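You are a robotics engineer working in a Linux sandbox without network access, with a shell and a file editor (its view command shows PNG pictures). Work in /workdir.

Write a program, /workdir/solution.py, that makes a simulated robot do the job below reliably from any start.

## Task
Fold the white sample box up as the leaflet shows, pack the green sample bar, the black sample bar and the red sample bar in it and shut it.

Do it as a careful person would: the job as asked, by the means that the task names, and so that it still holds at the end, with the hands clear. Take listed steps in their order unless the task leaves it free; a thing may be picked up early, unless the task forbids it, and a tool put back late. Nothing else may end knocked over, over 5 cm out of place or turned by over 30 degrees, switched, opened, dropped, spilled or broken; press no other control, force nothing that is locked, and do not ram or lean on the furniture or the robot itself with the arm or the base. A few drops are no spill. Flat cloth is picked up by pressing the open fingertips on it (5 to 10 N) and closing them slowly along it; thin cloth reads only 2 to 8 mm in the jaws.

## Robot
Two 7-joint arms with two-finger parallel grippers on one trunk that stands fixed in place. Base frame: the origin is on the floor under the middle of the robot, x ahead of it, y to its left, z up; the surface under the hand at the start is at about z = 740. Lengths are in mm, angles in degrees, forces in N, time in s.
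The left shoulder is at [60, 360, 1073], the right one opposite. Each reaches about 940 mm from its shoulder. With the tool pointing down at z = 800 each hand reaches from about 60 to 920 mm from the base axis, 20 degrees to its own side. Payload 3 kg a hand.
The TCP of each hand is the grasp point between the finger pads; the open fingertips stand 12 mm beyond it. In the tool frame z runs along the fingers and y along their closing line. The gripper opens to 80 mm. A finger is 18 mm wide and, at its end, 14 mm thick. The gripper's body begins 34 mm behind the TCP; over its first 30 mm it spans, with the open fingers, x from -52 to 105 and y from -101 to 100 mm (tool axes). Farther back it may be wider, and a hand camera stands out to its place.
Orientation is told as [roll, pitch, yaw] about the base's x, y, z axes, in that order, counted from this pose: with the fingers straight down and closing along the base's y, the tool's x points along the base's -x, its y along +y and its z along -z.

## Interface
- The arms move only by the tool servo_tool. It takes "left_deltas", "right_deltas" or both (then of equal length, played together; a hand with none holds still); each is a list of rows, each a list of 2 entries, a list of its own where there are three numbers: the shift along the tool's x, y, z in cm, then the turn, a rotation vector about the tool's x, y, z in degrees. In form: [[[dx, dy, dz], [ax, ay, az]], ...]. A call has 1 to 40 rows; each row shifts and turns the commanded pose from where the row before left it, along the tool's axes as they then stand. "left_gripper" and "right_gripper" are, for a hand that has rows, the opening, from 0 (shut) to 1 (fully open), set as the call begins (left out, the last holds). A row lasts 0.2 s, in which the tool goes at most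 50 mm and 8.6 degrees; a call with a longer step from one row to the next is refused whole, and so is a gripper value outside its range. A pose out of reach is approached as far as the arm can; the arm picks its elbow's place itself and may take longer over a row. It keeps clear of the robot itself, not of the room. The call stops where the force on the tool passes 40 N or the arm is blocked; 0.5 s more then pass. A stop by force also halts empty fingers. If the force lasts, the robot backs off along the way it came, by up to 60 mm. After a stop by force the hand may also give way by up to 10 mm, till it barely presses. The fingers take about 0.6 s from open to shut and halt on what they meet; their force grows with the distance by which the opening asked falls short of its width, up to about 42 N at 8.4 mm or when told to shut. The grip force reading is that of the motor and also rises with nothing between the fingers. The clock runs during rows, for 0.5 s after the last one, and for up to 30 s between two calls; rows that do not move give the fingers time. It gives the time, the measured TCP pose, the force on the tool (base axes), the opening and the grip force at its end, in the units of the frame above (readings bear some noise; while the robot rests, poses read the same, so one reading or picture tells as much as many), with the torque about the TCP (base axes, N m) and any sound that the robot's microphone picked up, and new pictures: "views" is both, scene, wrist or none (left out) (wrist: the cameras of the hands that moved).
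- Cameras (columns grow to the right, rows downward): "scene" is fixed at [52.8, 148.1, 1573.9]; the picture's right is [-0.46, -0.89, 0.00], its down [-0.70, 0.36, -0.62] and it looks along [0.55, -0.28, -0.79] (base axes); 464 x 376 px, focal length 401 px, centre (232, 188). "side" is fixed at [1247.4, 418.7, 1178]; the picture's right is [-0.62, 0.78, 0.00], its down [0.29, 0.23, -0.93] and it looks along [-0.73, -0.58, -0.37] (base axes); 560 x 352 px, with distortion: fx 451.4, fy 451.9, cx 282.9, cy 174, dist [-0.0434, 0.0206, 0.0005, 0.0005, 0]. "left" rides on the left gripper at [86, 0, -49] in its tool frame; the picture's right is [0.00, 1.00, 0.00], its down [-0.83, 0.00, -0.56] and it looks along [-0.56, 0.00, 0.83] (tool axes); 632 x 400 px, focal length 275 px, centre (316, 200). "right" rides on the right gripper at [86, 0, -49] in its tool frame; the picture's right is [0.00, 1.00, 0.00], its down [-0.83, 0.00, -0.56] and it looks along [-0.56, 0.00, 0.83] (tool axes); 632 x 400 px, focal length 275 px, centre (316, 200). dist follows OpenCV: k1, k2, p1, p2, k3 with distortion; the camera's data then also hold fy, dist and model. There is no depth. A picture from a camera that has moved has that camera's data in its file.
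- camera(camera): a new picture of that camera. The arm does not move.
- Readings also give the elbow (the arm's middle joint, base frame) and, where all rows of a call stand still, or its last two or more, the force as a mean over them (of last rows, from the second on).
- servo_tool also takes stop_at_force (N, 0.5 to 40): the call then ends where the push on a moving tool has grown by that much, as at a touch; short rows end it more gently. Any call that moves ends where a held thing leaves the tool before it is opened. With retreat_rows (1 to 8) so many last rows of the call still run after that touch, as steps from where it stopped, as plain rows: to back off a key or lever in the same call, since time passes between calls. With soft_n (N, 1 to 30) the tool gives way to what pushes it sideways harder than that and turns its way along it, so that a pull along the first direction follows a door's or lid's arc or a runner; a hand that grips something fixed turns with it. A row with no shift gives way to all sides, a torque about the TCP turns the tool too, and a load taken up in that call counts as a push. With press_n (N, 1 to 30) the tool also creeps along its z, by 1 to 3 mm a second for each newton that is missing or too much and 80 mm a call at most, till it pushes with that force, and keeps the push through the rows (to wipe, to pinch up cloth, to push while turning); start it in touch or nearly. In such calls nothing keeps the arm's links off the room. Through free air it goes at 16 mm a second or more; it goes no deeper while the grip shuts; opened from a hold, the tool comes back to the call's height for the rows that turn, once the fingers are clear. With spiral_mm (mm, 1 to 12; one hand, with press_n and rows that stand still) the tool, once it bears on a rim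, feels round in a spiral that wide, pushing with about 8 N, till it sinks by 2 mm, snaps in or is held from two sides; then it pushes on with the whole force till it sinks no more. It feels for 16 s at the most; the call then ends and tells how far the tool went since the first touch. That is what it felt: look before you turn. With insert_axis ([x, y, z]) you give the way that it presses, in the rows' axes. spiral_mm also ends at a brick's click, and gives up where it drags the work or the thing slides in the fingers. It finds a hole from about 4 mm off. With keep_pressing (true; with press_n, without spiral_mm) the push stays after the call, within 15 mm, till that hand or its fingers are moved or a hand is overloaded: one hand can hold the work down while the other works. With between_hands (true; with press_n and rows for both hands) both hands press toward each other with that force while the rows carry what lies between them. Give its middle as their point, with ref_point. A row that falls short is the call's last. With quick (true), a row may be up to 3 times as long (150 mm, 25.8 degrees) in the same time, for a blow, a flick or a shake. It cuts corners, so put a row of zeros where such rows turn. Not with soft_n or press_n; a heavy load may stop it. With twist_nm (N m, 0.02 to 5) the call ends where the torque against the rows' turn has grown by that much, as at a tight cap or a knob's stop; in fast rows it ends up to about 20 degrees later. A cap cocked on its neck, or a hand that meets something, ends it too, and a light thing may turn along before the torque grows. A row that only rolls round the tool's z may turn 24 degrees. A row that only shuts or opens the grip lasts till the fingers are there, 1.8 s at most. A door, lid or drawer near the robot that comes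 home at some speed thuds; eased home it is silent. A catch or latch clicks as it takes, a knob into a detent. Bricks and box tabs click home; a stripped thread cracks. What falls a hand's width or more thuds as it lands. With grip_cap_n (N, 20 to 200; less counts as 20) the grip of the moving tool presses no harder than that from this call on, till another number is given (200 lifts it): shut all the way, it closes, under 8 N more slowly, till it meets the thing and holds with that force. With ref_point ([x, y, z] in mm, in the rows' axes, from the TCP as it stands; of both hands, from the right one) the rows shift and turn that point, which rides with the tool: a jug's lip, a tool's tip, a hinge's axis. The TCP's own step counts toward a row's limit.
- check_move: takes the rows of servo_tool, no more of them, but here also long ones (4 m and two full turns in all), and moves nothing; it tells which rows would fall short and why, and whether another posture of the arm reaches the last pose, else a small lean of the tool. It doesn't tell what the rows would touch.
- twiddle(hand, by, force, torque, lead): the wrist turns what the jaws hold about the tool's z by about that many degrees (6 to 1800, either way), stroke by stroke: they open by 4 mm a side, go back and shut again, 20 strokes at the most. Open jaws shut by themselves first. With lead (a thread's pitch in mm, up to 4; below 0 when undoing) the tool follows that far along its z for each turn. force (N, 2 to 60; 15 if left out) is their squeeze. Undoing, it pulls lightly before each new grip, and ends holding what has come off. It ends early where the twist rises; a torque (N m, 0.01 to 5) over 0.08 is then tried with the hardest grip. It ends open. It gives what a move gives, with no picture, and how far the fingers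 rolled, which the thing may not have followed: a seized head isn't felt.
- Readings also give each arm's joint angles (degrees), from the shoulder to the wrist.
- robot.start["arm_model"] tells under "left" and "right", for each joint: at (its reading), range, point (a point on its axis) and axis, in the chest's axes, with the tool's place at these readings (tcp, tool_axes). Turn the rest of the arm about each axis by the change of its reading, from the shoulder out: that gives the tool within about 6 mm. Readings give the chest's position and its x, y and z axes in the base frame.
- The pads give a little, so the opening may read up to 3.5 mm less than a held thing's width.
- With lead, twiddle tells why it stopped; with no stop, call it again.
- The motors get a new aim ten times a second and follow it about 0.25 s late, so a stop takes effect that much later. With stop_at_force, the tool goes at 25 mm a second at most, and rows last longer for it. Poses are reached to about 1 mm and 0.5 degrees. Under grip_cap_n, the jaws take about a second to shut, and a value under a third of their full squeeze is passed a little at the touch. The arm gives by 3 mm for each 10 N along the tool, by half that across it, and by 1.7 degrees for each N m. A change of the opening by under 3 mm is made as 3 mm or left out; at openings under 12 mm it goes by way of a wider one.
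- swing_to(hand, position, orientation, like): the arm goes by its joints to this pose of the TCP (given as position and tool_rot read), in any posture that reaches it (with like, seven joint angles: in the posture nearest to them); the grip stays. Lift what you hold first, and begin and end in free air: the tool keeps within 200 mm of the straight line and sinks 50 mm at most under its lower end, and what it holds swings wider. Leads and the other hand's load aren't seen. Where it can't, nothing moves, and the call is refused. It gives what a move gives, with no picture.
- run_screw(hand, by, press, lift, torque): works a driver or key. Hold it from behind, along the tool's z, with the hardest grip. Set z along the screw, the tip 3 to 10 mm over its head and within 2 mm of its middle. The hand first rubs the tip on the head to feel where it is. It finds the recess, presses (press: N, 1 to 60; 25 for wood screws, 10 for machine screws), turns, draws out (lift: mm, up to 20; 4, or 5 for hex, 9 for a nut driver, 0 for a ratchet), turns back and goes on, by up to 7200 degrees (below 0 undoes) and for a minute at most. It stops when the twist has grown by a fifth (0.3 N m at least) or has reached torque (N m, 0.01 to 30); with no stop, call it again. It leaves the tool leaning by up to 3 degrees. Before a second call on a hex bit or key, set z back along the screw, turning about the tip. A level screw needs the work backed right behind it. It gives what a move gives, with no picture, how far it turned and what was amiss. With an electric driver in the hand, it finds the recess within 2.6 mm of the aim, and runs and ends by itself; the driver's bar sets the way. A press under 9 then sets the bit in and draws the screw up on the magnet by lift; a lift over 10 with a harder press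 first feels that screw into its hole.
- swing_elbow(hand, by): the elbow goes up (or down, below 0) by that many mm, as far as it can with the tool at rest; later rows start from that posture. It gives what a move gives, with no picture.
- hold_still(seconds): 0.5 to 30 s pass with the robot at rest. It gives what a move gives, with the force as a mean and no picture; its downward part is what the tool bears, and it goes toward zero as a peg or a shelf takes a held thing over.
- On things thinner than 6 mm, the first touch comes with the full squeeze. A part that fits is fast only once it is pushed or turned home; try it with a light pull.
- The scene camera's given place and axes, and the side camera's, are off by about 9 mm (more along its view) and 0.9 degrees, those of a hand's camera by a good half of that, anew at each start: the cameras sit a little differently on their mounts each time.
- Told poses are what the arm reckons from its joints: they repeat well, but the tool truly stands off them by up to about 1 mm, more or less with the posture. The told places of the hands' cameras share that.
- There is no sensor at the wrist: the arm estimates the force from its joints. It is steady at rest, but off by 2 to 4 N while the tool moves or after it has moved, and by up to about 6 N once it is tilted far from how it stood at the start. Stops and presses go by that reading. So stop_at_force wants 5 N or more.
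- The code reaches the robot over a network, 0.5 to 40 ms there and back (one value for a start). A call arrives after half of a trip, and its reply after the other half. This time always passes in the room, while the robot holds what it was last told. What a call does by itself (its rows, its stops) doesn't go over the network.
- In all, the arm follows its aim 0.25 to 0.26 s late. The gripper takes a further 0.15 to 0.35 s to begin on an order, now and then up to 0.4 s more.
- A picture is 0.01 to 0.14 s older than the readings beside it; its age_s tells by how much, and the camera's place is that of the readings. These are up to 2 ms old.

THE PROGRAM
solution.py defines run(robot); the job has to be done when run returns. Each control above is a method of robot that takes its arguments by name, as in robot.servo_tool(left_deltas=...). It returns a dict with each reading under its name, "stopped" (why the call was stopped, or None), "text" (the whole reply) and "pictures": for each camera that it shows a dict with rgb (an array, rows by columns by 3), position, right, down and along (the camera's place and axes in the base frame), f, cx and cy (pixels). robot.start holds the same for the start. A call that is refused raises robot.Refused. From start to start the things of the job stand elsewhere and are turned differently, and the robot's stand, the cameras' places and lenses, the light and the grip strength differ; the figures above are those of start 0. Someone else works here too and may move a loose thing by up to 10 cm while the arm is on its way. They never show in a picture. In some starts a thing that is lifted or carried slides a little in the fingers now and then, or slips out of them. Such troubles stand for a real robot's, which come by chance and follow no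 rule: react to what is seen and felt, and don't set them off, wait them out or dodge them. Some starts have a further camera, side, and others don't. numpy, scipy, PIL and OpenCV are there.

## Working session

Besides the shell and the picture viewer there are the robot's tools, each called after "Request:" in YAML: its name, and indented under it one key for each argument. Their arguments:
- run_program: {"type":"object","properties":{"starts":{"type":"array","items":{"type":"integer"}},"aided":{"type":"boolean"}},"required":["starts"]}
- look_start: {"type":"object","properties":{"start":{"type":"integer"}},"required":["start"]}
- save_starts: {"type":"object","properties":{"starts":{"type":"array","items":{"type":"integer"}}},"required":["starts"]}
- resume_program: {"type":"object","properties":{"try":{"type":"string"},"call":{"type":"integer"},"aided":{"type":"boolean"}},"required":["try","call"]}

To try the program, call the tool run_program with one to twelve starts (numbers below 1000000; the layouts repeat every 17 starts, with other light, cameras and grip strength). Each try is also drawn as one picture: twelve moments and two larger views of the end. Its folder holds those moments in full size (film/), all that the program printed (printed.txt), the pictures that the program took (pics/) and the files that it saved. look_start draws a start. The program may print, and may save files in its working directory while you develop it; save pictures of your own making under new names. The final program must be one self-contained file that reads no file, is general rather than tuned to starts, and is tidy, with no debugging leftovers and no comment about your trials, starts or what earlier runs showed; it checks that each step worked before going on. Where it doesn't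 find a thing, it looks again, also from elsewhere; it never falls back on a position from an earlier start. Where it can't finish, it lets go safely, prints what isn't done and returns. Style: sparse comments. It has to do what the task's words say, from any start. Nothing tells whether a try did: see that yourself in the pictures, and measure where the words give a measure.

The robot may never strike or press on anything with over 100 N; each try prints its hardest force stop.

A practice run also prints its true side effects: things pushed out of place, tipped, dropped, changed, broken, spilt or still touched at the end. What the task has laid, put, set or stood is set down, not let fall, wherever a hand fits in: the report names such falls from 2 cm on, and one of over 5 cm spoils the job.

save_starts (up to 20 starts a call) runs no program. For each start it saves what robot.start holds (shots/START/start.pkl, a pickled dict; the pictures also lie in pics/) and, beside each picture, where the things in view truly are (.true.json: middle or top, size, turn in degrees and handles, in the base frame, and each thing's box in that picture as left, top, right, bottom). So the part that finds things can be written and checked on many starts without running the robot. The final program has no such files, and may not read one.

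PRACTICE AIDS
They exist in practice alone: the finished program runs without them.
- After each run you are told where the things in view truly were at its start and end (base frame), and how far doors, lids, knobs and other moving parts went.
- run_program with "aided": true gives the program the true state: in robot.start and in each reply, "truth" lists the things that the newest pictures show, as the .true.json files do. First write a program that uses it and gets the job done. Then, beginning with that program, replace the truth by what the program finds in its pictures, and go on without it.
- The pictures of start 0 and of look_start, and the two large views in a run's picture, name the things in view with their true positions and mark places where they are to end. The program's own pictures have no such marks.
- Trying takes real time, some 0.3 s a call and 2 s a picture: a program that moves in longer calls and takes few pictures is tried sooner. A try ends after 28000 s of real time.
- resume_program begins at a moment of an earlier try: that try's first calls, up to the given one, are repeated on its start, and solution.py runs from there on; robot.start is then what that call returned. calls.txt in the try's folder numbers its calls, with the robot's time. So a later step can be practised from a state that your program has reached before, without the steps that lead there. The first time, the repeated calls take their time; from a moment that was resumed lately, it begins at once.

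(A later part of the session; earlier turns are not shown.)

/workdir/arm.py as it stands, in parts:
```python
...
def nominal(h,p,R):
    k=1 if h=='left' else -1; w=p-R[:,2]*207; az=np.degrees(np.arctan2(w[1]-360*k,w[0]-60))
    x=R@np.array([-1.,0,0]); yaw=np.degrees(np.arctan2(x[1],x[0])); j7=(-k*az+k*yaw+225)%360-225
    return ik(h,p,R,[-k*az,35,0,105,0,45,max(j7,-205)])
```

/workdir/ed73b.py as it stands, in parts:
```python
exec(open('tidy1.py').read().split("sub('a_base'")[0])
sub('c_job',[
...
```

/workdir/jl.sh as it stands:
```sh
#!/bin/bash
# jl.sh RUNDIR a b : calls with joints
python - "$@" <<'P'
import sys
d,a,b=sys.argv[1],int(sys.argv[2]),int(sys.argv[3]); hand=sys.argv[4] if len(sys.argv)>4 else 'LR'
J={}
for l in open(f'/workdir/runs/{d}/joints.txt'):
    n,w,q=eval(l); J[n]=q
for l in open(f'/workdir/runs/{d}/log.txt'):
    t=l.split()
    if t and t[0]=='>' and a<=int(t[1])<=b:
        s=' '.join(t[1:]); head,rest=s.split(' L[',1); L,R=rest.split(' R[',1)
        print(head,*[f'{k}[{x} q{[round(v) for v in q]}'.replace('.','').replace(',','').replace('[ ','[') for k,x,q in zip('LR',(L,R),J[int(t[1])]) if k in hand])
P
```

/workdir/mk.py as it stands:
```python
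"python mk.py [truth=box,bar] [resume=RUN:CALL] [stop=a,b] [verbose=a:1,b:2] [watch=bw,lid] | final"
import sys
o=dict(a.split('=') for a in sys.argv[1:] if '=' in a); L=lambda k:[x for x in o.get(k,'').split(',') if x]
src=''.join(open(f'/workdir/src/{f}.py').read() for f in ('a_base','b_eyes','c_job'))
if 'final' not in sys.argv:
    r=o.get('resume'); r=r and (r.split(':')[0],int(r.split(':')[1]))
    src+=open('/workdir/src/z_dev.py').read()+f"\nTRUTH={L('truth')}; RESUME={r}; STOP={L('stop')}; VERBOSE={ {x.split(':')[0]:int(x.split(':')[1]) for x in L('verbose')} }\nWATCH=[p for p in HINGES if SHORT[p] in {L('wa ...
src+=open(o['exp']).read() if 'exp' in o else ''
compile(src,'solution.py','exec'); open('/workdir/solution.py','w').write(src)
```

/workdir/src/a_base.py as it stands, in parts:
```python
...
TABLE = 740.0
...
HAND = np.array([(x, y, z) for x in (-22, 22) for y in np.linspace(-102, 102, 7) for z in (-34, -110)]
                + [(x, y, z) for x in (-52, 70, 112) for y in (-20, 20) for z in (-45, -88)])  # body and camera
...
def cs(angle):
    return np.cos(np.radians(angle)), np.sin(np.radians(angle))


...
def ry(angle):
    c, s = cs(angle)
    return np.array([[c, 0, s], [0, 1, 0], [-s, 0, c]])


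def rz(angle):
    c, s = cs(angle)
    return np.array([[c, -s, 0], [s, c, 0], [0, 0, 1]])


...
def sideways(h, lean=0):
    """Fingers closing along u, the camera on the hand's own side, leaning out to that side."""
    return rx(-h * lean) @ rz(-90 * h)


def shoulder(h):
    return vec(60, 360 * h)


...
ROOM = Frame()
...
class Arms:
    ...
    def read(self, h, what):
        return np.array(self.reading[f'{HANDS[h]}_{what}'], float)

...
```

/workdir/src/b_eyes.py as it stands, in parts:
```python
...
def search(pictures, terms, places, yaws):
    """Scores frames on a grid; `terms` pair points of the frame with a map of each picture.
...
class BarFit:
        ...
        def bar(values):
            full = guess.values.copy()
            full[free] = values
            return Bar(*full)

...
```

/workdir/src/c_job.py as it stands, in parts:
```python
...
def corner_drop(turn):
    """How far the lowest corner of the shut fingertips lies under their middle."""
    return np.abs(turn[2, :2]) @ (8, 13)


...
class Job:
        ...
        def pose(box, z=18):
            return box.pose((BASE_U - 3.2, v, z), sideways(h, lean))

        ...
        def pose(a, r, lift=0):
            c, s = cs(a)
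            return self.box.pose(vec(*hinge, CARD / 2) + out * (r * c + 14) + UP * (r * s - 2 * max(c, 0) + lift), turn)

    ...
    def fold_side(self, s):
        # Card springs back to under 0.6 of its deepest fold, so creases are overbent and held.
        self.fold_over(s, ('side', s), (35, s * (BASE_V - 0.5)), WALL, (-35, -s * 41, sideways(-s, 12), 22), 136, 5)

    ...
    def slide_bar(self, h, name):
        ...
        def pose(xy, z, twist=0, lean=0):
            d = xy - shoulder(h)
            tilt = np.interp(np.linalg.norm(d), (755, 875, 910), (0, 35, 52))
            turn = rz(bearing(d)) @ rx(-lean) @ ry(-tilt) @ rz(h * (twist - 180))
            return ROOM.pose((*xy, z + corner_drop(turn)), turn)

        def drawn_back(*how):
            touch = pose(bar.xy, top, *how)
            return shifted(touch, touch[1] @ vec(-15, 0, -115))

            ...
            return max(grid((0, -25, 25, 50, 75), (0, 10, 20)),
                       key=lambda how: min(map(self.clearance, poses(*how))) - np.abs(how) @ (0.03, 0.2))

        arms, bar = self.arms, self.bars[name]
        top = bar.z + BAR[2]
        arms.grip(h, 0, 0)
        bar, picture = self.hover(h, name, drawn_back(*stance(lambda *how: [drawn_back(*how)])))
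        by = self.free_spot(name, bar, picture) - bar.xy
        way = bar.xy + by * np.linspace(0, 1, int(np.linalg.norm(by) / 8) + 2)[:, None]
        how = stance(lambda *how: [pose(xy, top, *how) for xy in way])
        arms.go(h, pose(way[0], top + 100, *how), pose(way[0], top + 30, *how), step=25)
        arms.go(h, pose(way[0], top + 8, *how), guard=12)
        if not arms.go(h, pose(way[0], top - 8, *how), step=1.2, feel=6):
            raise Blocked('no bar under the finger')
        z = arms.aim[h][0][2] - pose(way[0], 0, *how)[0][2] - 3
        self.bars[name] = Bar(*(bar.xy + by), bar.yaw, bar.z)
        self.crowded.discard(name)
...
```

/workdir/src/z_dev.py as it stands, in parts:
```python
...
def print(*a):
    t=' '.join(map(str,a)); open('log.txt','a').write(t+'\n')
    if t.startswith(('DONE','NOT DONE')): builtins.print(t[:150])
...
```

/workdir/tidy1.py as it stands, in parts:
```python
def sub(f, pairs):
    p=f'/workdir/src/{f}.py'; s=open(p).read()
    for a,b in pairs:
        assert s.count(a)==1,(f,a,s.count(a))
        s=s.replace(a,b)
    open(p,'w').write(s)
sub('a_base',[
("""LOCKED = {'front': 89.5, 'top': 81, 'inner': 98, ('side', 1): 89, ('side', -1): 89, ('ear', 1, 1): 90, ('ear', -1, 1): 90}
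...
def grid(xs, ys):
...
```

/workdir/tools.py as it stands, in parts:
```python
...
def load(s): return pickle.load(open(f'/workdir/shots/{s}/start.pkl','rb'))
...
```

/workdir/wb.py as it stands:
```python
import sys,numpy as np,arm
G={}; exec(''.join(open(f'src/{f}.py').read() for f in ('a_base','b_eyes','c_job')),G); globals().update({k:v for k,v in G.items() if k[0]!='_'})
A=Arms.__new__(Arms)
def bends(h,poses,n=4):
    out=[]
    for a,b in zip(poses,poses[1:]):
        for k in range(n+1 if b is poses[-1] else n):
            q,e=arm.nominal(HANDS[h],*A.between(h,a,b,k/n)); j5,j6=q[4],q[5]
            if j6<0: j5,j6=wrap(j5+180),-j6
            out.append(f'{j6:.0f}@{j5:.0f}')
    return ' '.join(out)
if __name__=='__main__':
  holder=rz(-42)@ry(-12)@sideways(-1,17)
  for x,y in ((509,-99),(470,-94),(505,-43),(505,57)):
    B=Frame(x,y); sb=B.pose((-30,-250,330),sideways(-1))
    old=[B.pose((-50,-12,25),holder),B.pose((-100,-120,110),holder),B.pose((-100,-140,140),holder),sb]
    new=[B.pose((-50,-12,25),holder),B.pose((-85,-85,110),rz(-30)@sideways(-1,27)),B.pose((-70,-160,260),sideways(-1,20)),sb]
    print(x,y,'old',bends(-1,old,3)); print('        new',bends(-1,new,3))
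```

```bash
cd /workdir && ./jl.sh 075_start53 145 165; cat arm.py
```

```text
145 lift_edge L[180 25 -0] F[1 -0 2] g0 q[31 58 0 78 0 45 -58] R[-42 -5 6] F[2 -4 22] g0 q[27 32 3 129 -99 7 76]
146 lift_edge L[180 25 -0] F[6 -2 1] g0 q[31 57 0 78 0 44 -58] R[-42 -5 6] F[1 -4 22] g0 q[27 32 3 129 -99 7 76]
147 lift_edge L[178 27 -0] F[9 -1 2] g0 q[31 57 0 79 0 44 -58] R[-43 -4 6] F[-1 -4 23] g0 q[27 32 3 129 -99 7 76]
148 lift_edge L[178 27 -0] F[9 1 2] g0 q[31 57 0 79 0 44 -58] R[-43 -4 6] F[-2 -4 23] g0 q[27 32 3 129 -99 7 76]
149 lift_edge L[178 27 -0] F[9 1 4] g0 q[31 57 0 79 0 44 -58] R[-44 -4 6] F[-4 -3 23] g0 q[27 32 3 129 -98 7 76]
150 lift_edge L[177 27 -0] F[12 1 3] g0 q[31 57 0 80 0 43 -58] R[-44 -4 6] F[-4 -3 23] g0 q[27 32 3 130 -98 7 76]
151 lift_front L[118 27 69] F[1 3 2] g0 q[35 41 -1 97 1 42 -56] R[-44 -4 6] F[-4 -3 23] g0 q[27 32 3 129 -98 7 76]
152 lift_front L[121 26 67] F[2 3 4] g38 q[33 44 0 92 3 49 -58] R[-44 -4 6] F[-4 -3 23] g0 q[27 32 3 129 -98 7 76]
153 lift_front L[62 25 44] F[-1 3 12] g39 q[28 49 6 85 10 68 -62] R[-44 -4 6] F[-3 -3 22] g0 q[27 32 3 129 -98 7 76]
154 lift_front L[62 25 48] F[3 0 2] g44 q[26 56 8 73 12 82 -62] R[-44 -4 6] F[-4 -3 23] g0 q[27 32 3 129 -98 7 76]
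155 lift_front L[62 25 48] F[1 0 5] g45 q[26 55 8 73 12 82 -62] R[-89 -130 140] F[2 -1 -1] g0 q[-9 -6 38 156 7 30 -26]
156 fold_front L[62 25 46] F[-0 1 9] g40 q[28 49 6 85 10 68 -62] R[-90 -130 140] F[1 -1 -1] g0 q[-9 -6 38 156 7 30 -26]
157 fold_front L[63 25 40] F[-1 1 8] g36 q[31 44 4 95 7 54 -60] R[-90 -130 140] F[2 -1 -1] g0 q[-9 -6 38 156 7 30 -26]
158 fold_front L[64 25 40] F[-7 1 17] g35 q[35 40 1 103 4 41 -57] R[-90 -130 140] F[1 -0 -2] g0 q[-9 -6 38 156 7 30 -26]
159 fold_front L[66 24 40] F[-11 5 30] g34 q[38 39 -1 106 2 35 -54] R[-90 -130 140] F[1 -0 -2] g0 q[-9 -6 38 156 7 30 -26]
162 fold_front L[68 24 43] F[-2 -2 7] g44 q[37 39 -1 106 2 36 -54] R[-89 -131 140] F[1 -1 -2] g0 q[-9 -6 38 156 7 30 -26]
163 let_go L[69 24 45] F[-1 -1 4] g80 q[37 38 -1 106 2 36 -55] R[-90 -130 140] F[1 -1 -2] g0 q[-9 -6 38 156 7 30 -26]
164 let_go L[67 24 89] F[-0 -1 0] g80 q[37 33 -1 107 2 40 -54] R[-89 -130 140] F[1 -1 -2] g0 q[-9 -6 38 156 7 30 -26]
165 let_go L[67 23 102] F[-0 1 1] g80 q[37 32 0 107 1 42 -54] R[-90 -130 140] F[1 -1 -2] g0 q[-9 -6 38 156 7 30 -26]
import numpy as np
from scipy.spatial.transform import Rotation as Rot
from scipy.optimize import least_squares
from tools import load
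M=load(0)['arm_model']
def fk(h,q):
    m=M[h]; R=np.eye(3); t=np.zeros(3); P=[]
    for p,ax,at,a in zip(m['point'],m['axis'],m['at'],q):
        p=np.array(p,float); P.append(R@p+t)
        Q=Rot.from_rotvec(np.array(ax)/np.linalg.norm(ax)*(a-at),degrees=True).as_matrix()
        t=t+R@(p-Q@p); R=R@Q
    return R@np.array(m['tcp'])+t+[0,0,1073],R@np.array(m['tool_axes']).T,np.array(P)+[0,0,1073]
def ik(h,p,R,q0=None,w=.02):
    lo,hi=np.array(M[h]['range']).T
    q0=np.array(M[h]['at'],float) if q0 is None else np.array(q0,float)
    def f(q):
        a,B,_=fk(h,q); return np.r_[a-p,Rot.from_matrix(B.T@R).as_rotvec()*200,q[2]*w]
    s=least_squares(f,np.clip(q0,lo+1.1,hi-1.1),bounds=(lo+1,hi-1)); return s.x,np.linalg.norm(s.fun[:6])
def segd(a,b,c,d):
    t=np.linspace(0,1,25)[:,None]; A=a+(b-a)*t; B=c+(d-c)*t
    return np.linalg.norm(A[:,None]-B[None],axis=2).min()
def links(h,q):
    p,R,P=fk(h,q)
    return {'upper':(P[1],P[3]),'fore':(P[3],P[4]),'wrist':(P[4],p-R[:,2]*207),'l7':(p-R[:,2]*250,p-R[:,2]*110)}
def armarm(ql,qr):
    A,B=links('left',ql),links('right',qr)
    return sorted((round(segd(*A[i],*B[j])),i,j) for i in A for j in B)[:3]

def nominal(h,p,R):
    k=1 if h=='left' else -1; w=p-R[:,2]*207; az=np.degrees(np.arctan2(w[1]-360*k,w[0]-60))
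    x=R@np.array([-1.,0,0]); yaw=np.degrees(np.arctan2(x[1],x[0])); j7=(-k*az+k*yaw+225)%360-225
    return ik(h,p,R,[-k*az,35,0,105,0,45,max(j7,-205)])
```

```bash
cd /workdir && ls runs/075_start53/pics | sed -n 20,60p | tr '\n' ' '; ./jl.sh 075_start53 133 144 L; ./jl.sh 075_start53 176 192 L;  ./jl.sh 075_start53 238 268 L
```

```text
012_right.png 014_left.json 014_left.png 015_right.json 015_right.png 019_left.json 019_left.png 020_right.json 020_right.png 029_left.json 029_left.png 030_right.json 030_right.png 059_left.json 059_left.png 060_right.json 060_right.png 069_left.json 069_left.png 070_right.json 070_right.png 095_left.json 095_left.png 096_right.json 096_right.png 113_left.json 113_left.png 114_right.json 114_right.png 130_left.json 130_left.png 131_right.json 131_right.png 148_left.json 148_left.png 149_right.json 149_right.png 165_left.json 165_left.png 166_right.json 166_right.png 134 hold_down L[189 25 95] F[0 -1 -0] g0 q[31 49 -1 78 1 53 -59]
135 hold_down L[189 25 95] F[-0 -1 2] g0 q[31 49 -1 78 1 53 -59]
136 hold_down L[189 25 95] F[-0 -0 2] g0 q[31 49 -1 78 1 53 -59]
137 hold_down L[189 25 95] F[-1 -0 2] g0 q[31 49 -1 78 1 53 -59]
138 hold_down L[189 25 95] F[-0 -0 2] g0 q[31 49 -1 78 1 53 -59]
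139 hold_down L[189 25 95] F[-0 -0 2] g0 q[31 49 -1 78 1 53 -59]
140 lift_edge L[189 25 44] F[-2 1 1] g0 q[31 54 -1 77 1 49 -59]
141 lift_edge L[189 25 5] F[-3 -1 2] g0 q[31 59 0 75 0 46 -59]
142 lift_edge L[189 25 -0] F[-3 -1 4] g0 q[31 59 0 75 0 46 -59]
143 lift_edge L[186 25 -1] F[-1 -0 1] g0 q[31 58 0 76 0 46 -58]
144 lift_edge L[183 26 -0] F[1 0 1] g0 q[31 58 0 77 0 45 -58]
176 hold_down L[75 24 134] F[0 1 1] g0 q[30 34 1 99 30 73 -69]
177 hold_down L[75 24 134] F[0 0 1] g0 q[30 34 1 99 30 73 -69]
178 right_front L[91 23 99] F[-1 -1 1] g79 q[29 39 1 95 30 72 -70]
179 right_front L[75 23 45] F[1 0 1] g79 q[29 44 2 97 31 66 -72]
180 right_front L[51 24 66] F[4 0 2] g80 q[29 42 2 97 33 74 -71]
181 right_front L[55 23 61] F[3 1 3] g69 q[28 44 2 96 33 75 -71]
182 right_front L[59 23 57] F[5 -1 2] g56 q[28 44 2 94 33 75 -71]
183 right_front L[65 23 55] F[5 -1 6] g52 q[28 45 2 93 32 75 -71]
184 right_front L[63 24 51] F[7 2 7] g51 q[35 44 -1 93 22 73 -66]
185 fold_front L[62 24 47] F[4 3 8] g49 q[38 39 -2 102 20 60 -64]
186 fold_front L[62 24 43] F[2 5 12] g48 q[42 36 -4 109 17 47 -62]
187 fold_front L[63 24 38] F[-0 6 11] g48 q[47 34 -7 116 13 34 -57]
188 fold_front L[66 24 35] F[-2 5 16] g48 q[52 34 -10 119 12 28 -55]
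189 fold_front L[68 23 34] F[-3 10 33] g47 q[52 34 -10 119 12 28 -55]
192 fold_front L[70 23 33] F[-1 0 3] g47 q[51 34 -10 119 11 27 -55]
238 hold_down L[76 23 134] F[0 1 1] g0 q[31 33 -1 99 31 73 -69]
239 hold_down L[76 23 134] F[1 1 0] g0 q[31 33 -1 99 31 73 -69]
240 hold_down L[76 23 134] F[1 1 0] g0 q[31 33 -1 99 31 73 -69]
241 hold_down L[76 23 134] F[1 1 0] g0 q[31 33 -1 99 31 73 -69]
242 right_front L[91 23 100] F[1 0 0] g80 q[32 39 -2 96 32 72 -71]
243 right_front L[77 23 45] F[-0 1 2] g80 q[32 43 -1 98 33 66 -73]
244 right_front L[52 23 66] F[5 -1 1] g80 q[30 42 1 97 34 74 -71]
245 right_front L[56 23 62] F[4 -1 2] g69 q[30 43 1 96 34 75 -71]
246 right_front L[60 23 58] F[4 0 2] g56 q[30 44 1 95 34 75 -72]
247 right_front L[66 24 54] F[7 1 2] g53 q[30 45 1 94 34 75 -72]
248 right_front L[63 24 49] F[4 2 1] g51 q[37 44 -3 93 23 73 -66]
249 fold_front L[60 24 45] F[2 2 1] g49 q[41 40 -5 102 22 61 -66]
250 fold_front L[61 24 42] F[0 6 10] g46 q[45 36 -7 110 19 48 -63]
251 fold_front L[63 24 37] F[-1 4 11] g45 q[50 34 -10 116 15 35 -59]
252 fold_front L[64 24 33] F[-8 9 14] g43 q[53 34 -11 119 13 28 -56]
253 fold_front L[64 24 18] F[-4 2 0] g35 q[53 36 -11 118 14 28 -56]
254 fold_front L[65 23 8] F[-4 0 0] g28 q[52 37 -10 118 14 26 -57]
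255 fold_front L[68 23 9] F[2 -0 0] g19 q[52 37 -10 117 14 26 -57]
256 fold_front L[70 24 9] F[2 -0 1] g14 q[48 38 -8 114 16 34 -60]
257 fold_front L[71 24 8] F[-3 3 1] g13 q[48 38 -8 113 16 34 -60]
258 fold_front L[73 23 8] F[-3 -0 0] g10 q[52 38 -11 117 15 26 -58]
259 seat_tabs L[73 23 8] F[-0 -1 1] g9 q[52 38 -11 117 15 26 -58]
260 seat_tabs L[73 23 8] F[-2 2 1] g9 q[52 38 -11 116 15 27 -58]
261 straighten L[73 23 8] F[-2 1 1] g9 q[52 38 -11 116 15 27 -58]
262 seat_tabs L[73 23 8] F[-1 -0 0] g9 q[52 38 -11 116 15 27 -58]
263 seat_tabs L[73 23 8] F[-1 0 0] g9 q[52 38 -11 116 15 27 -58]
264 seat_tabs L[74 23 5] F[-2 0 4] g11 q[59 38 -16 121 12 16 -52]
265 seat_tabs L[74 23 4] F[-1 -0 2] g11 q[59 39 -16 121 12 16 -52]
266 seat_tabs L[74 23 4] F[0 -1 1] g11 q[59 39 -16 121 12 16 -52]
267 seat_tabs L[74 23 4] F[-0 -1 2] g11 q[59 39 -16 121 12 16 -52]
268 seat_tabs L[74 23 4] F[-0 -1 2] g11 q[59 39 -16 121 12 16 -52]
```

```bash
cd /workdir && ls runs/075_start53/pics | grep png | sed -n 25,62p | tr '\n' ' '; cat sh.py; ls runs/075_start53 runs/075_start53/film; sed -n 158,165p runs/075_start53/calls.txt | cut -c1-200
```

```text
130_left.png 131_right.png 148_left.png 149_right.png 165_left.png 166_right.png 197_scene.png 198_side.png 204_left.png 205_right.png 207_left.png 208_right.png 229_scene.png 230_side.png 238_left.png 239_right.png 241_left.png 242_right.png 263_scene.png 264_side.png 272_left.png 273_right.png 275_left.png 276_right.png 317_left.png 318_right.png 327_left.png 328_right.png 343_left.png 344_right.png 359_left.png 360_right.png 385_left.png 386_right.png 406_left.png 407_right.png 426_left.png 427_right.png "python sh.py out cols file... : sheet of pictures (wrist pictures cut to 290 rows)"
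import sys,cv2,numpy as np
out,cols,*fs=sys.argv[1:]; cols=int(cols); ims=[]
for f in fs:
    im=cv2.imread(f if f.startswith('/') else '/workdir/runs/'+f)
    if im.shape[1]==632: im=im[:290]
    ims.append(im)
H=max(i.shape[0] for i in ims); W=max(i.shape[1] for i in ims)
ims=[np.pad(i,((0,H-i.shape[0]),(0,W-i.shape[1]),(0,0))) for i in ims]; ims+=[ims[0]*0]*(-len(ims)%cols)
cv2.imwrite('/workdir/v/'+out+'.png',np.vstack([np.hstack(ims[i:i+cols]) for i in range(0,len(ims),cols)]))
runs/075_start53:
calls.txt
film
film.png
joints.txt
log.txt
looks.pkl
pics
printed.txt
shots.pkl
solution.py

runs/075_start53/film:
00_0s.png
01_44s.png
02_81s.png
03_126s.png
04_182s.png
05_262s.png
06_423s.png
07_541s.png
08_704s.png
09_825s.png
10_970s.png
11_1083s.png
158 378.1 s servo_tool
159 379.5 s servo_tool
160 380.4 s servo_tool
161 380.4 s camera
162 380.4 s camera
163 383.4 s servo_tool
164 385.1 s servo_tool
165 386.0 s servo_tool
```

```bash
cd /workdir && python - <<'P'
import cv2,numpy as np
d='runs/075_start53/pics/'
ims=[]
for n in ('198_side','230_side'):
    im=cv2.imread(d+n+'.png'); print(im.shape)
    ims.append(cv2.resize(im,None,fx=2,fy=2,interpolation=cv2.INTER_CUBIC))
cv2.imwrite('v/a.png',np.vstack(ims))
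P
python sh.py b 2 075_start53/pics/165_left.png 075_start53/pics/166_right.png 075_start53/pics/204_left.png 075_start53/pics/205_right.png
```

```text
(352, 560, 3)
(352, 560, 3)
```

View /workdir/v/a.png

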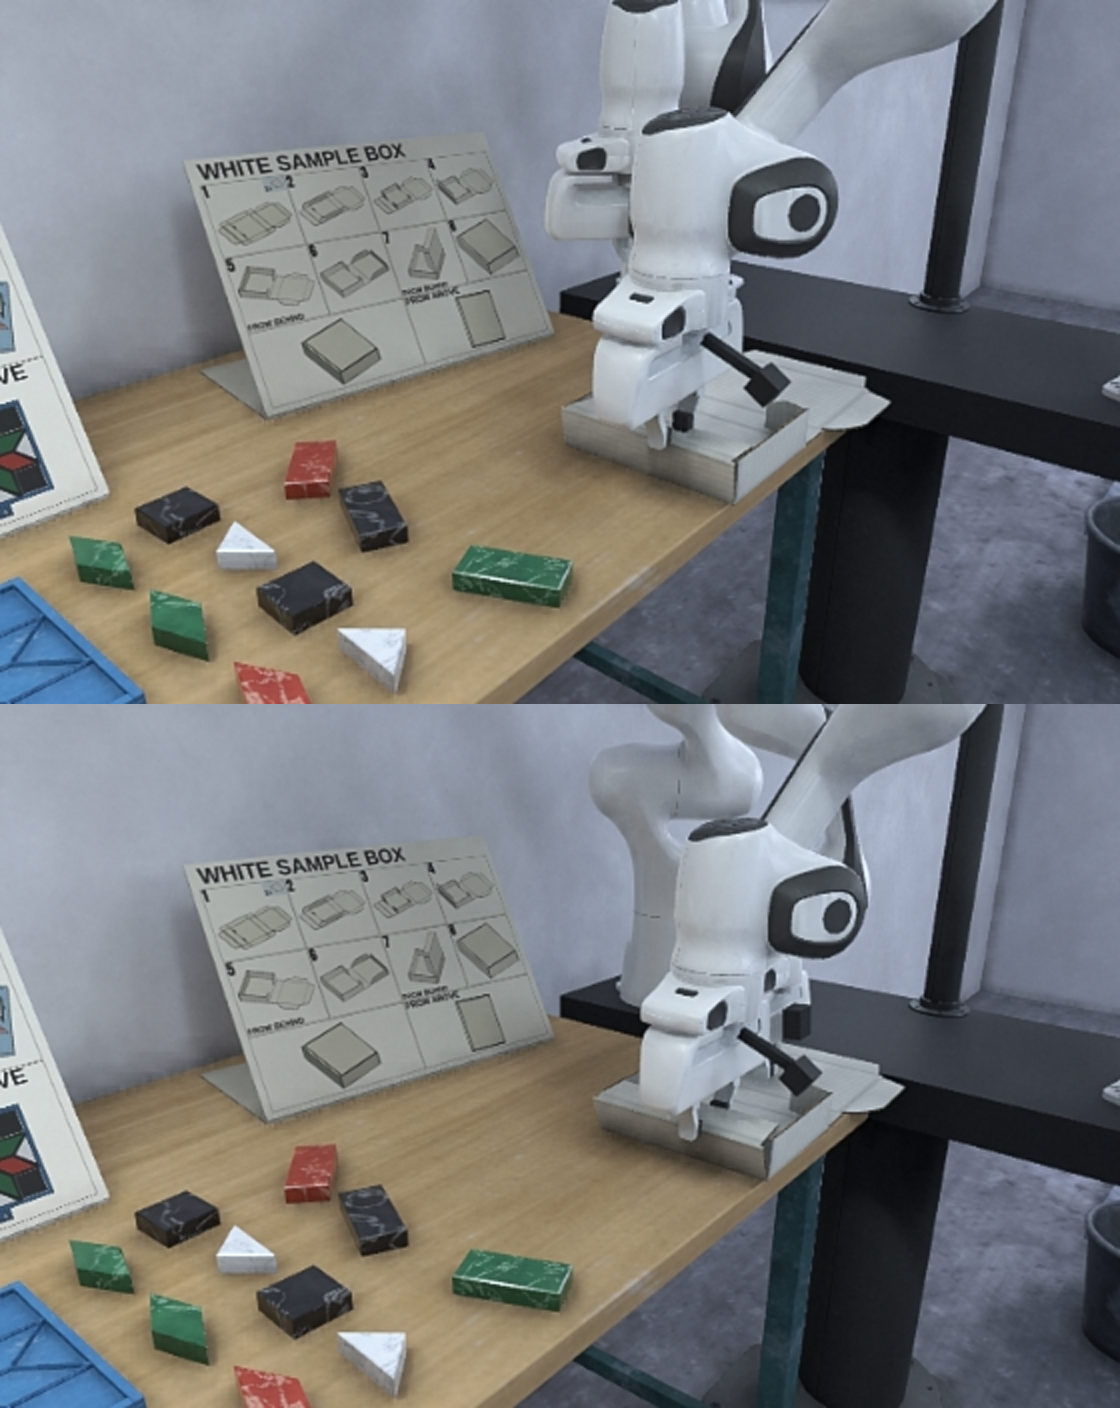

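View /workdir/v/b.png

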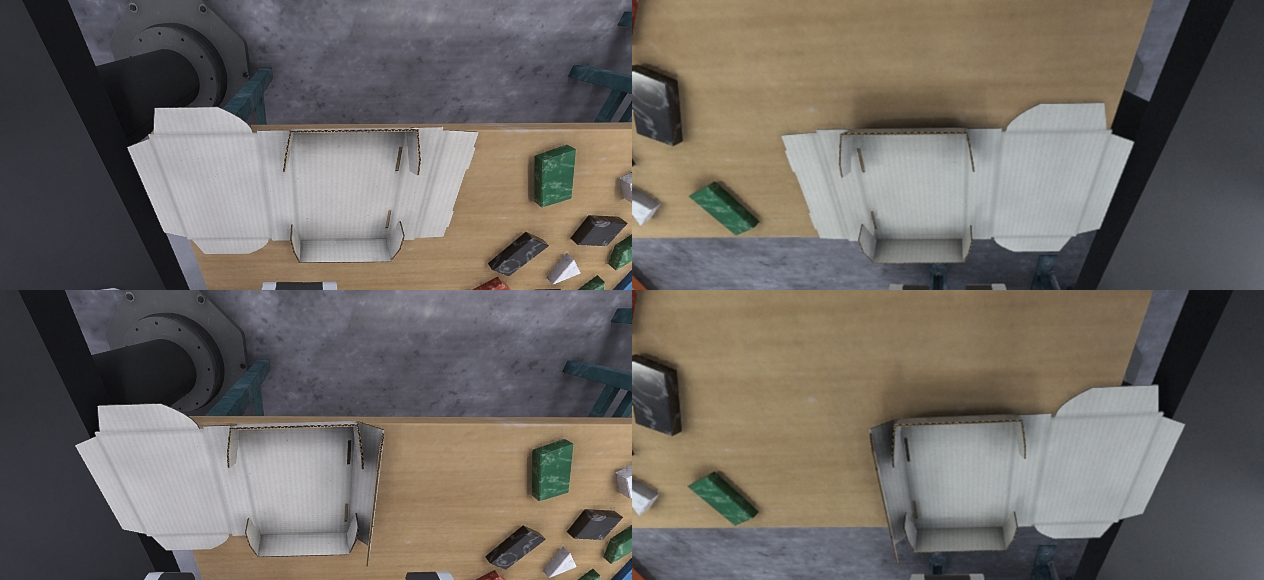

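```bash
cd /workdir && cat > fw.py <<'P'
import pickle,glob,re,sys,numpy as np
for d in sorted(glob.glob('runs/0[5-9]*_start*')):
    try: L=pickle.load(open(d+'/looks.pkl','rb'))
    except Exception: continue
    pre=[l for l in L if 'ear' in l['doing'] and 'turning' in l['doing']]
    fr=[l for l in L if 'front wall' in l['doing']]
    if not pre or not fr: continue
    T=pre[-1]['truth']
    g=lambda n:T.get('white sample box '+n,{}).get('now',np.nan)
    A=pre[-1]['state']['angle']
    fz=[]
    for line in open(d+'/log.txt'):
        t=line.split()
        if t and t[0]=='>' and t[2]=='fold_front' and int(t[1])<fr[0]['call']:
            m=re.search(r'L\[([^\]]*)\] F\[([^\]]*)\]',line); fz.append(float(m[2].split()[2]))
    print(d[5:],'s %.0f %.0f (seen %.0f %.0f) fe %.0f %.0f'%(g('right side'),g('left side'),A['side',1],A['side',-1],g('right front ear'),g('left front ear')),'tries',len(fr),'box',np.round(pre[-1]['state']['box'][1:4]),'Fz',[int(x) for x in fz[:6]])
P
python fw.py
```

```text
054_start0 s 76 76 (seen 76 75) fe 81 81 tries 6 box [506.   7.  -0.] Fz [6, 5, 9, 13, 5, 5]
054_start2 s 73 76 (seen 73 75) fe 80 81 tries 1 box [504. -43.   0.] Fz [5, 8, 15, 13, 3, -1]
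054_start5 s 76 75 (seen 77 74) fe 80 80 tries 6 box [507.   6.   1.] Fz [8, 7, 13, 7, 6, 6]
054_start6 s 74 76 (seen 75 76) fe 81 82 tries 1 box [504.  59.  -0.] Fz [7, 6, 10, 5, 4, 6]
054_start8 s 77 72 (seen 76 72) fe 81 81 tries 2 box [504.  57.   1.] Fz [5, 4, 15, 24, 3, 2]
063_start0 s 76 75 (seen 75 74) fe 80 81 tries 1 box [507.   4.  -0.] Fz [6, 5, 10, 13, 5, 4]
063_start10 s 74 76 (seen 75 75) fe 80 81 tries 2 box [507.   4.   3.] Fz [7, 7, 11, 7, 7, 6]
063_start11 s 73 74 (seen 74 74) fe 81 80 tries 1 box [506.  58.   0.] Fz [5, 6, 11, 15, 1, 6]
063_start14 s 75 75 (seen 75 75) fe 82 82 tries 1 box [505. -48.   1.] Fz [6, 4, 10, 4, 6, 6]
063_start4 s 64 77 (seen 64 77) fe 93 81 tries 6 box [502. -95.   0.] Fz [5, 9, 18, 28, 7]
063_start5 s 76 75 (seen 76 74) fe 82 80 tries 1 box [506.   6.   2.] Fz [7, 8, 11, 7, 7, 6]
064_start1 s 75 76 (seen 76 75) fe 83 82 tries 1 box [505. -45.   0.] Fz [5, 6, 11, 6, 4, 7]
064_start11 s 75 75 (seen 75 74) fe 81 80 tries 1 box [506.  59.   1.] Fz [3, 5, 9, 6, 5, 5]
064_start15 s 74 75 (seen 74 74) fe 80 81 tries 2 box [504.   4.  -1.] Fz []
064_start3 s 74 75 (seen 70 74) fe 81 80 tries 1 box [ 505. -101.   -3.] Fz [5, 6, 13, 16, 1, 1]
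064_start4 s 76 77 (seen 76 77) fe 82 81 tries 1 box [ 503. -100.    1.] Fz [6, 7, 12, 6, 8, 6]
064_start7 s 75 75 (seen 74 74) fe 80 80 tries 1 box [506.  55.  -0.] Fz [7, 8, 10, 6, 8, 6]
065_start17 s 75 76 (seen 76 75) fe 82 81 tries 1 box [505.   6.   1.] Fz [7, 6, 11, 2, 6, 3]
065_start19 s 76 75 (seen 76 75) fe 80 81 tries 1 box [506. -45.   0.] Fz [6, 5, 10, 4, 4, 4]
065_start24 s 74 73 (seen 74 73) fe 82 81 tries 1 box [505.  56.   0.] Fz [6, 6, 15, 15, 2, 1]
065_start26 s 75 76 (seen 75 74) fe 81 80 tries 1 box [505.   4.   1.] Fz [5, 6, 12, 13, 6, 3]
065_start29 s 76 75 (seen 76 74) fe 81 80 tries 1 box [509. -48.   1.] Fz [6, 8, 12, 8, 3, 7]
065_start30 s 75 75 (seen 75 75) fe 81 82 tries 1 box [506.  58.   0.] Fz [7, 8, 14, 15, 5, 4]
067_start23 s 75 74 (seen 75 73) fe 81 81 tries 1 box [506.  57.   2.] Fz [6, 7, 12, 7, 9, 8]
067_start25 s 76 78 (seen 75 77) fe 82 83 tries 1 box [509.  55.   3.] Fz [4, 7, 13, 8, 7, 7]
067_start33 s 74 75 (seen 74 74) fe 81 81 tries 1 box [505.  55.  -0.] Fz [7, 8, 13, 6, 6, 5]
067_start35 s 76 76 (seen 76 75) fe 81 80 tries 1 box [505. -45.   1.] Fz [4, 6, 8, 7, 8, 6]
067_start37 s 73 76 (seen 74 75) fe 80 81 tries 1 box [ 505. -103.   -2.] Fz [7, 8, 13, 18, 1, 3]
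067_start38 s 76 75 (seen 76 75) fe 81 81 tries 2 box [ 491. -103.   -2.] Fz []
067_start39 s 73 75 (seen 70 75) fe 81 80 tries 1 box [506.   5.   2.] Fz [6, 6, 13, 20, 2, 4]
067_start44 s 76 76 (seen 77 75) fe 80 81 tries 1 box [506.   5.   2.] Fz [8, 9, 13, 8, 2, 6]
071_start28 s 72 75 (seen 72 75) fe 75 82 tries 1 box [502.  65.   2.] Fz [4, 6, 12, 7, 4, 3]
071_start31 s 75 76 (seen 75 75) fe 81 82 tries 1 box [503. -41.  -0.] Fz [6, 6, 10, 5, 6, 5]
071_start32 s 76 76 (seen 77 75) fe 80 80 tries 1 box [502.   1.   0.] Fz [6, 8, 12, 7, 8, 8]
071_start41 s 74 75 (seen 73 75) fe 80 81 tries 1 box [507.  55.   0.] Fz [7, 6, 7, 6, 3, 1]
071_start50 s 73 75 (seen 74 74) fe 81 80 tries 1 box [506.  54.  -1.] Fz [6, 6, 17, 16, 4, 4]
071_start51 s 76 75 (seen 76 75) fe 83 82 tries 1 box [505.   1.  -1.] Fz [7, 8, 15, 5, 8, 8]
071_start54 s 76 76 (seen 75 75) fe 84 82 tries 1 box [ 504. -101.   -2.] Fz [6, 7, 12, 5, 2, 6]
071_start55 s 75 76 (seen 74 75) fe 80 81 tries 2 box [ 508. -100.    3.] Fz [4, 8, 9, 8, 6, 5]
071_start56 s 76 76 (seen 76 75) fe 82 82 tries 1 box [506.   6.   2.] Fz [7, 8, 11, 6, 8, 8]
071_start61 s 76 75 (seen 76 75) fe 81 80 tries 1 box [507.   4.   2.] Fz [6, 7, 12, 5, 6, 4]
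075_start45 s 75 76 (seen 75 75) fe 82 83 tries 1 box [503.  62.   1.] Fz [5, 6, 16, 18, 7, 6]
075_start47 s 76 75 (seen 77 74) fe 81 80 tries 1 box [507.  56.  -0.] Fz [5, 5, 14, 10, 2, 0]
075_start52 s 74 76 (seen 75 75) fe 81 80 tries 1 box [506. -43.   1.] Fz [6, 6, 12, 8, 1, 4]
075_start53 s 72 76 (seen 72 75) fe 80 79 tries 4 box [505. -42.   1.] Fz [9, 8, 17, 30, 7]
075_start57 s 76 74 (seen 76 74) fe 81 81 tries 1 box [506.  55.   3.] Fz [7, 6, 14, 8, 6, 7]
075_start58 s 76 72 (seen 75 71) fe 80 81 tries 1 box [507.  58.   0.] Fz [8, 9, 19, 30, 2, 4]
075_start59 s 75 74 (seen 74 74) fe 81 80 tries 1 box [507.  54.   1.] Fz [6, 6, 12, 6, 7, 8]
075_start60 s 75 74 (seen 75 74) fe 80 80 tries 1 box [505.   5.   1.] Fz [4, 8, 16, 3, 4, 5]
075_start63 s 75 75 (seen 74 74) fe 82 81 tries 1 box [504. -44.   1.] Fz [7, 6, 13, 5, 3, 2]
075_start67 s 75 75 (seen 74 74) fe 81 82 tries 1 box [504.  55.  -1.] Fz [6, 5, 10, 5, 7, 5]
```

```bash
cd /workdir && cat > sd.py <<'P'
import pickle,glob,re,sys,numpy as np
for d in sorted(glob.glob('runs/07[15]*_start*')):
    L=pickle.load(open(d+'/looks.pkl','rb'))
    lines=[l for l in open(d+'/log.txt') if l.split() and l.split()[0]=='>']
    out=''
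    for l0,l in zip(L,L[1:]):
        if 'a side' not in l['doing']: continue
        fo=[x for x in lines if l0['call']<int(x.split()[1])<l['call'] and x.split()[2]=='fold_over']
        if not fo: continue
        s=1 if l['state']['angle']['side',-1]<30 else -1
        m=re.search(('L' if s>0 else 'R')+r'\[([^\]]*)\] F\[([^\]]*)\]',fo[-2])
        T=l['truth']; a=T.get('white sample box '+('right side' if s>0 else 'left side'),{}).get('now',np.nan)
        db=np.array(l['state']['box'][1:4])-l0['state']['box'][1:4]
        out+=' | %+d %.0f p[%s] F[%s] d%s'%(s,a,m[1].replace('.',''),m[2].replace('.',''),np.round(db).astype(int))
    print(d[5:].replace('start',''),out)
P
python sd.py
```

```text
071_28  | +1 78 p[35 86 27] F[-1 3 6] d[ 1 -1 -1] | -1 77 p[ 35 -86 28] F[-0 -1 4] d[1 2 1]
071_31  | +1 78 p[35 86 27] F[2 1 6] d[ 1 -1  0] | -1 78 p[ 35 -85 26] F[ 0 -2 5] d[1 2 1]
071_32  | +1 78 p[36 86 27] F[2 3 6] d[ 1 -1  0] | -1 78 p[ 36 -85 27] F[1 0 4] d[1 1 0]
071_41  | +1 78 p[35 86 27] F[1 5 4] d[ 2 -1 -1] | -1 78 p[ 34 -85 27] F[ 1 -2 5] d[1 2 1]
071_50  | +1 76 p[36 86 28] F[1 1 4] d[ 2 -2  0] | -1 78 p[ 36 -86 28] F[1 0 5] d[1 1 1]
071_51  | +1 78 p[35 85 27] F[-1 2 6] d[ 1 -2 -1] | -1 77 p[ 37 -86 27] F[ 2 -1 7] d[2 1 1]
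071_54  | +1 78 p[35 85 27] F[1 1 4] d[ 1 -2 -1] | -1 78 p[ 35 -86 27] F[-1 -2 6] d[2 1 1]
071_55  | +1 78 p[35 85 27] F[ 2 -1 6] d[ 1 -2 -1] | -1 78 p[ 35 -86 27] F[0 1 3] d[2 1 1]
071_56  | +1 78 p[36 86 26] F[-3 2 6] d[ 2 -1  0] | -1 78 p[ 36 -85 27] F[ 1 -1 3] d[1 2 1]
071_61  | +1 78 p[36 86 27] F[1 0 6] d[ 2 -1  0] | -1 78 p[ 35 -84 28] F[-1 -3 5] d[1 1 1]
075_45  | +1 76 p[35 87 27] F[1 1 4] d[ 1 -1  0] | -1 78 p[ 35 -85 28] F[ 1 -2 6] d[1 2 1]
075_47  | +1 78 p[35 86 27] F[ 1 -1 3] d[ 1 -1 -1] | -1 77 p[ 36 -86 28] F[-1 -1 5] d[1 2 1]
075_52  | +1 78 p[36 86 27] F[0 1 5] d[ 2 -1  0] | -1 78 p[ 35 -86 27] F[-1 -1 4] d[1 1 1]
075_53  | +1 74 p[37 87 29] F[-2 1 5] d[ 2 -2 -1] | -1 78 p[ 35 -85 26] F[ 2 -2 4] d[1 2 1]
075_57  | +1 78 p[35 85 27] F[1 3 6] d[ 1 -1 -1] | -1 76 p[ 36 -86 27] F[ 1 -1 6] d[2 2 1]
075_58  | +1 78 p[35 88 27] F[1 0 4] d[ 1 -1  0] | -1 75 p[ 36 -86 27] F[ 2 -2 5] d[2 2 1]
075_59  | +1 78 p[36 87 27] F[1 1 6] d[2 0 0] | -1 78 p[ 36 -85 28] F[ 1 -3 5] d[1 0 0]
075_60  | +1 78 p[35 85 27] F[4 3 4] d[ 1 -1  0] | -1 76 p[ 36 -86 28] F[-1 1 6] d[2 2 1]
075_63  | +1 78 p[36 85 27] F[-0 1 5] d[ 2 -1 -1] | -1 77 p[ 36 -87 27] F[-1 -0 4] d[2 2 1]
075_67  | +1 78 p[35 87 27] F[1 5 4] d[ 1 -1  0] | -1 78 p[ 36 -85 27] F[ 1 -3 5] d[1 1 0]
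```

```bash
cd /workdir && python - <<'P'
import pickle,glob,numpy as np
for d in sorted(glob.glob('runs/075*_start*')):
    L=pickle.load(open(d+'/looks.pkl','rb'))
    o=''
    for n in ('right side','left side'):
        o+=' | '+' '.join('%.1f'%l['truth'].get('white sample box '+n,{}).get('now',np.nan) for l in L if ('a side' in l['doing'] or 'turning' in l['doing']) and l['truth'].get('white sample box '+n,{}).get('now',0)>30)
    print(d[14:],o)
P
./jl.sh 075_start53 76 88 L
```

```text
45  | 76.4 76.4 74.7 74.7 75.4 75.3 | 78.2 78.1 75.0 75.0 76.0
47  | 77.5 77.5 75.8 75.8 75.5 75.5 | 76.6 76.6 76.1 76.1 74.9
52  | 77.6 77.6 75.7 75.7 73.5 73.5 | 78.2 78.2 76.5 76.5 76.0
53  | 73.9 73.8 73.8 73.6 73.6 72.1 72.1 | 78.5 78.5 76.1 76.1 75.7
57  | 78.2 78.2 77.3 77.3 76.0 76.0 | 76.4 76.4 75.0 75.0 73.9
58  | 77.5 77.4 74.8 74.8 75.7 75.7 | 75.3 75.3 73.8 73.8 72.3
59  | 78.0 78.0 77.2 77.2 74.9 74.9 | 78.3 78.3 75.9 75.9 74.5
60  | 78.3 78.3 75.8 75.8 74.9 74.9 | 76.2 76.2 74.1 74.1 74.5
63  | 77.5 77.5 77.5 75.6 75.6 74.8 74.8 | 77.0 77.0 73.0 73.0 75.3
67  | 77.6 77.6 76.3 76.3 75.2 75.2 | 78.1 78.1 74.7 74.7 75.0
76 hold_down L[-112 104 111] F[-0 0 1] g0 q[30 6 12 150 5 22 -143]
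77 hold_down L[-112 104 111] F[-1 1 -0] g0 q[30 6 12 150 5 22 -142]
78 hold_down L[-112 104 111] F[-1 1 -0] g0 q[30 6 12 150 5 22 -142]
79 hold_down L[-112 104 111] F[-1 1 -0] g0 q[30 6 12 150 5 22 -142]
80 fold_ear L[-111 112 54] F[-1 -1 2] g26 q[14 17 29 150 45 5 -181]
81 fold_ear L[-111 103 28] F[-0 -1 2] g26 q[14 24 30 148 44 0 -182]
82 fold_ear L[-112 98 28] F[-1 1 2] g6 q[49 21 -4 146 23 10 -156]
83 fold_ear L[-44 76 30] F[1 -2 3] g9 q[76 32 -33 131 49 26 -31]
84 fold_ear L[-44 76 30] F[1 -2 3] g9 q[76 32 -33 131 49 26 -31]
85 fold_ear L[-79 66 94] F[-2 -0 0] g14 q[77 17 -32 139 28 26 -73]
86 view L[-49 136 280] F[-0 1 1] g14 q[78 -13 -42 136 -11 55 -48]
87 straighten L[-48 135 280] F[-2 0 2] g14 q[34 -10 0 136 0 54 -56]
```

```bash
cd /workdir
python - <<'P'
exec(open('wb.py').read().split("if __name__")[0])
import pickle
L=pickle.load(open('runs/075_start58/looks.pkl','rb'))
print([ (l['call'],{k:np.round(v[1:4]).tolist() for k,v in l['state']['bars'].items()}) for l in L if l['call'] in (338,353)])
h=1
for bear in (-21,):
  for half,twist in ((180,0),(0,0),(90,0),(270,0)):
    print('half',half)
    for tilt in (30,40,50,60,70):
        turn=rz(bear)@ry(-tilt)@rz(-half)
        best=None
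        for d in range(840,980,5):
            xy=shoulder(h)+d*np.array(cs(bear))
            p,R=ROOM.pose((*xy,18+corner_drop(turn)),turn)
            q,e=arm.nominal('left',p,R)
            if e>0.5 or q[3]<40: break
            best=d,q.round()
        pts=p+HAND@R.T
        print('  tilt',tilt,best,'body low',round(pts[:,2].min()-TABLE))
print(arm.M['left']['range'])
P
```

```text
[(338, {'black': [878.0, -53.0, 80.0], 'red': [892.0, -210.0, 75.0], 'green': [542.0, 98.0, -1.0]}), (353, {'red': [892.0, -210.0, 75.0], 'green': [539.0, 97.0, -1.0], 'black': [884.0, -53.0, 79.0]})]
half 180
  tilt 30 (880, array([  21.,   81.,    0.,   41.,   -0.,   28., -180.])) body low 45
  tilt 40 (890, array([  21.,   82.,    0.,   45.,   -0.,   13., -180.])) body low 33
  tilt 50 (895, array([  21.,   85.,    0.,   44.,   -0.,    0., -180.])) body low 21
  tilt 60 (890, array([  21.,   89.,    0.,   44.,    0.,  -13., -180.])) body low 8
  tilt 70 None body low -4
half 0
  tilt 30 (880, array([21., 81.,  0., 41., -0., 28.,  0.])) body low 15
  tilt 40 (890, array([21., 82.,  0., 45., -0., 13.,  0.])) body low -5
  tilt 50 (895, array([21., 85., -0., 45., -0.,  0., -0.])) body low -25
  tilt 60 (890, array([ 21.,  89.,  -0.,  44.,  -0., -13.,   0.])) body low -44
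  tilt 70 None body low -60
half 90
  tilt 30 (880, array([ 21.,  80.,   0.,  42.,  -0.,  28., -90.])) body low 13
  tilt 40 (895, array([ 21.,  84.,   0.,  41.,  -0.,  16., -90.])) body low -4
  tilt 50 (900, array([ 21.,  87.,   0.,  40.,  -0.,   3., -90.])) body low -21
  tilt 60 (895, array([ 21.,  90.,   0.,  40.,   0., -10., -90.])) body low -36
  tilt 70 None body low -50
half 270
  tilt 30 (880, array([21., 80., -0., 42., -0., 28., 90.])) body low 13
  tilt 40 (895, array([21., 84.,  0., 41., -0., 16., 90.])) body low -4
  tilt 50 (900, array([21., 87.,  0., 40., -0.,  3., 90.])) body low -21
  tilt 60 (895, array([ 21.,  90.,   0.,  40.,   0., -10.,  90.])) body low -36
  tilt 70 None body low -50
[[-164.0, 164.0], [-99.0, 99.0], [-164.0, 164.0], [6.0, 174.0], [-164.0, 164.0], [-33.0, 179.0], [-209.0, 119.0]]
```

```bash
cd /workdir && python - <<'P'
exec(open('tidy1.py').read().split("sub('a_base'")[0])
sub('c_job',[
("np.interp(np.linalg.norm(d), (755, 875, 910), (0, 35, 52))","np.interp(np.linalg.norm(d), (755, 875, 900), (0, 35, 47))"),
("""        def drawn_back(*how):
            touch = pose(bar.xy, top, *how)
""","""        def touch_spot():
            spots = bar.xy + grid(range(-32, 33, 8), range(-10, 11, 5)) @ bar.axes[:2, :2].T
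            stretch = np.maximum(np.linalg.norm(spots - shoulder(h), axis=1) - 885, 0)
            return spots[np.argmin(np.linalg.norm(spots - bar.xy, axis=1) + 10 * stretch)]

        def drawn_back(*how):
            touch = pose(touch_spot(), top, *how)
"""),
("way = bar.xy + by * np.linspace(0, 1, int(np.linalg.norm(by) / 8) + 2)[:, None]","way = touch_spot() + by * np.linspace(0, 1, int(np.linalg.norm(by) / 8) + 2)[:, None]"),
("(-35, -s * 41, sideways(-s, 12), 22), 136, 5)","(-35, -s * 44, sideways(-s, 12), 22), 142, 5)"),
])
P
python dry2.py 11,4 8 | grep -v slide | head -40; python mk.py resume=075_start58:353
```

```text
start 11 time 698 calls 270
   ('e front wall', 'card') (1, ('body-wt', 'seat_tabs', 463))
   (' up the flap', 'arm') (117, (('fore', 'l7'), 'fold_flap', 343))
start 4 time 696 calls 270
   ('e front wall', 'j6') (-16, (-1, 'lift_front', 427))
   ('e front wall', 'card') (1, ('body-wt', 'seat_tabs', 463))
   (' up the flap', 'arm') (117, (('l7', 'fore'), 'fold_flap', 343))
```

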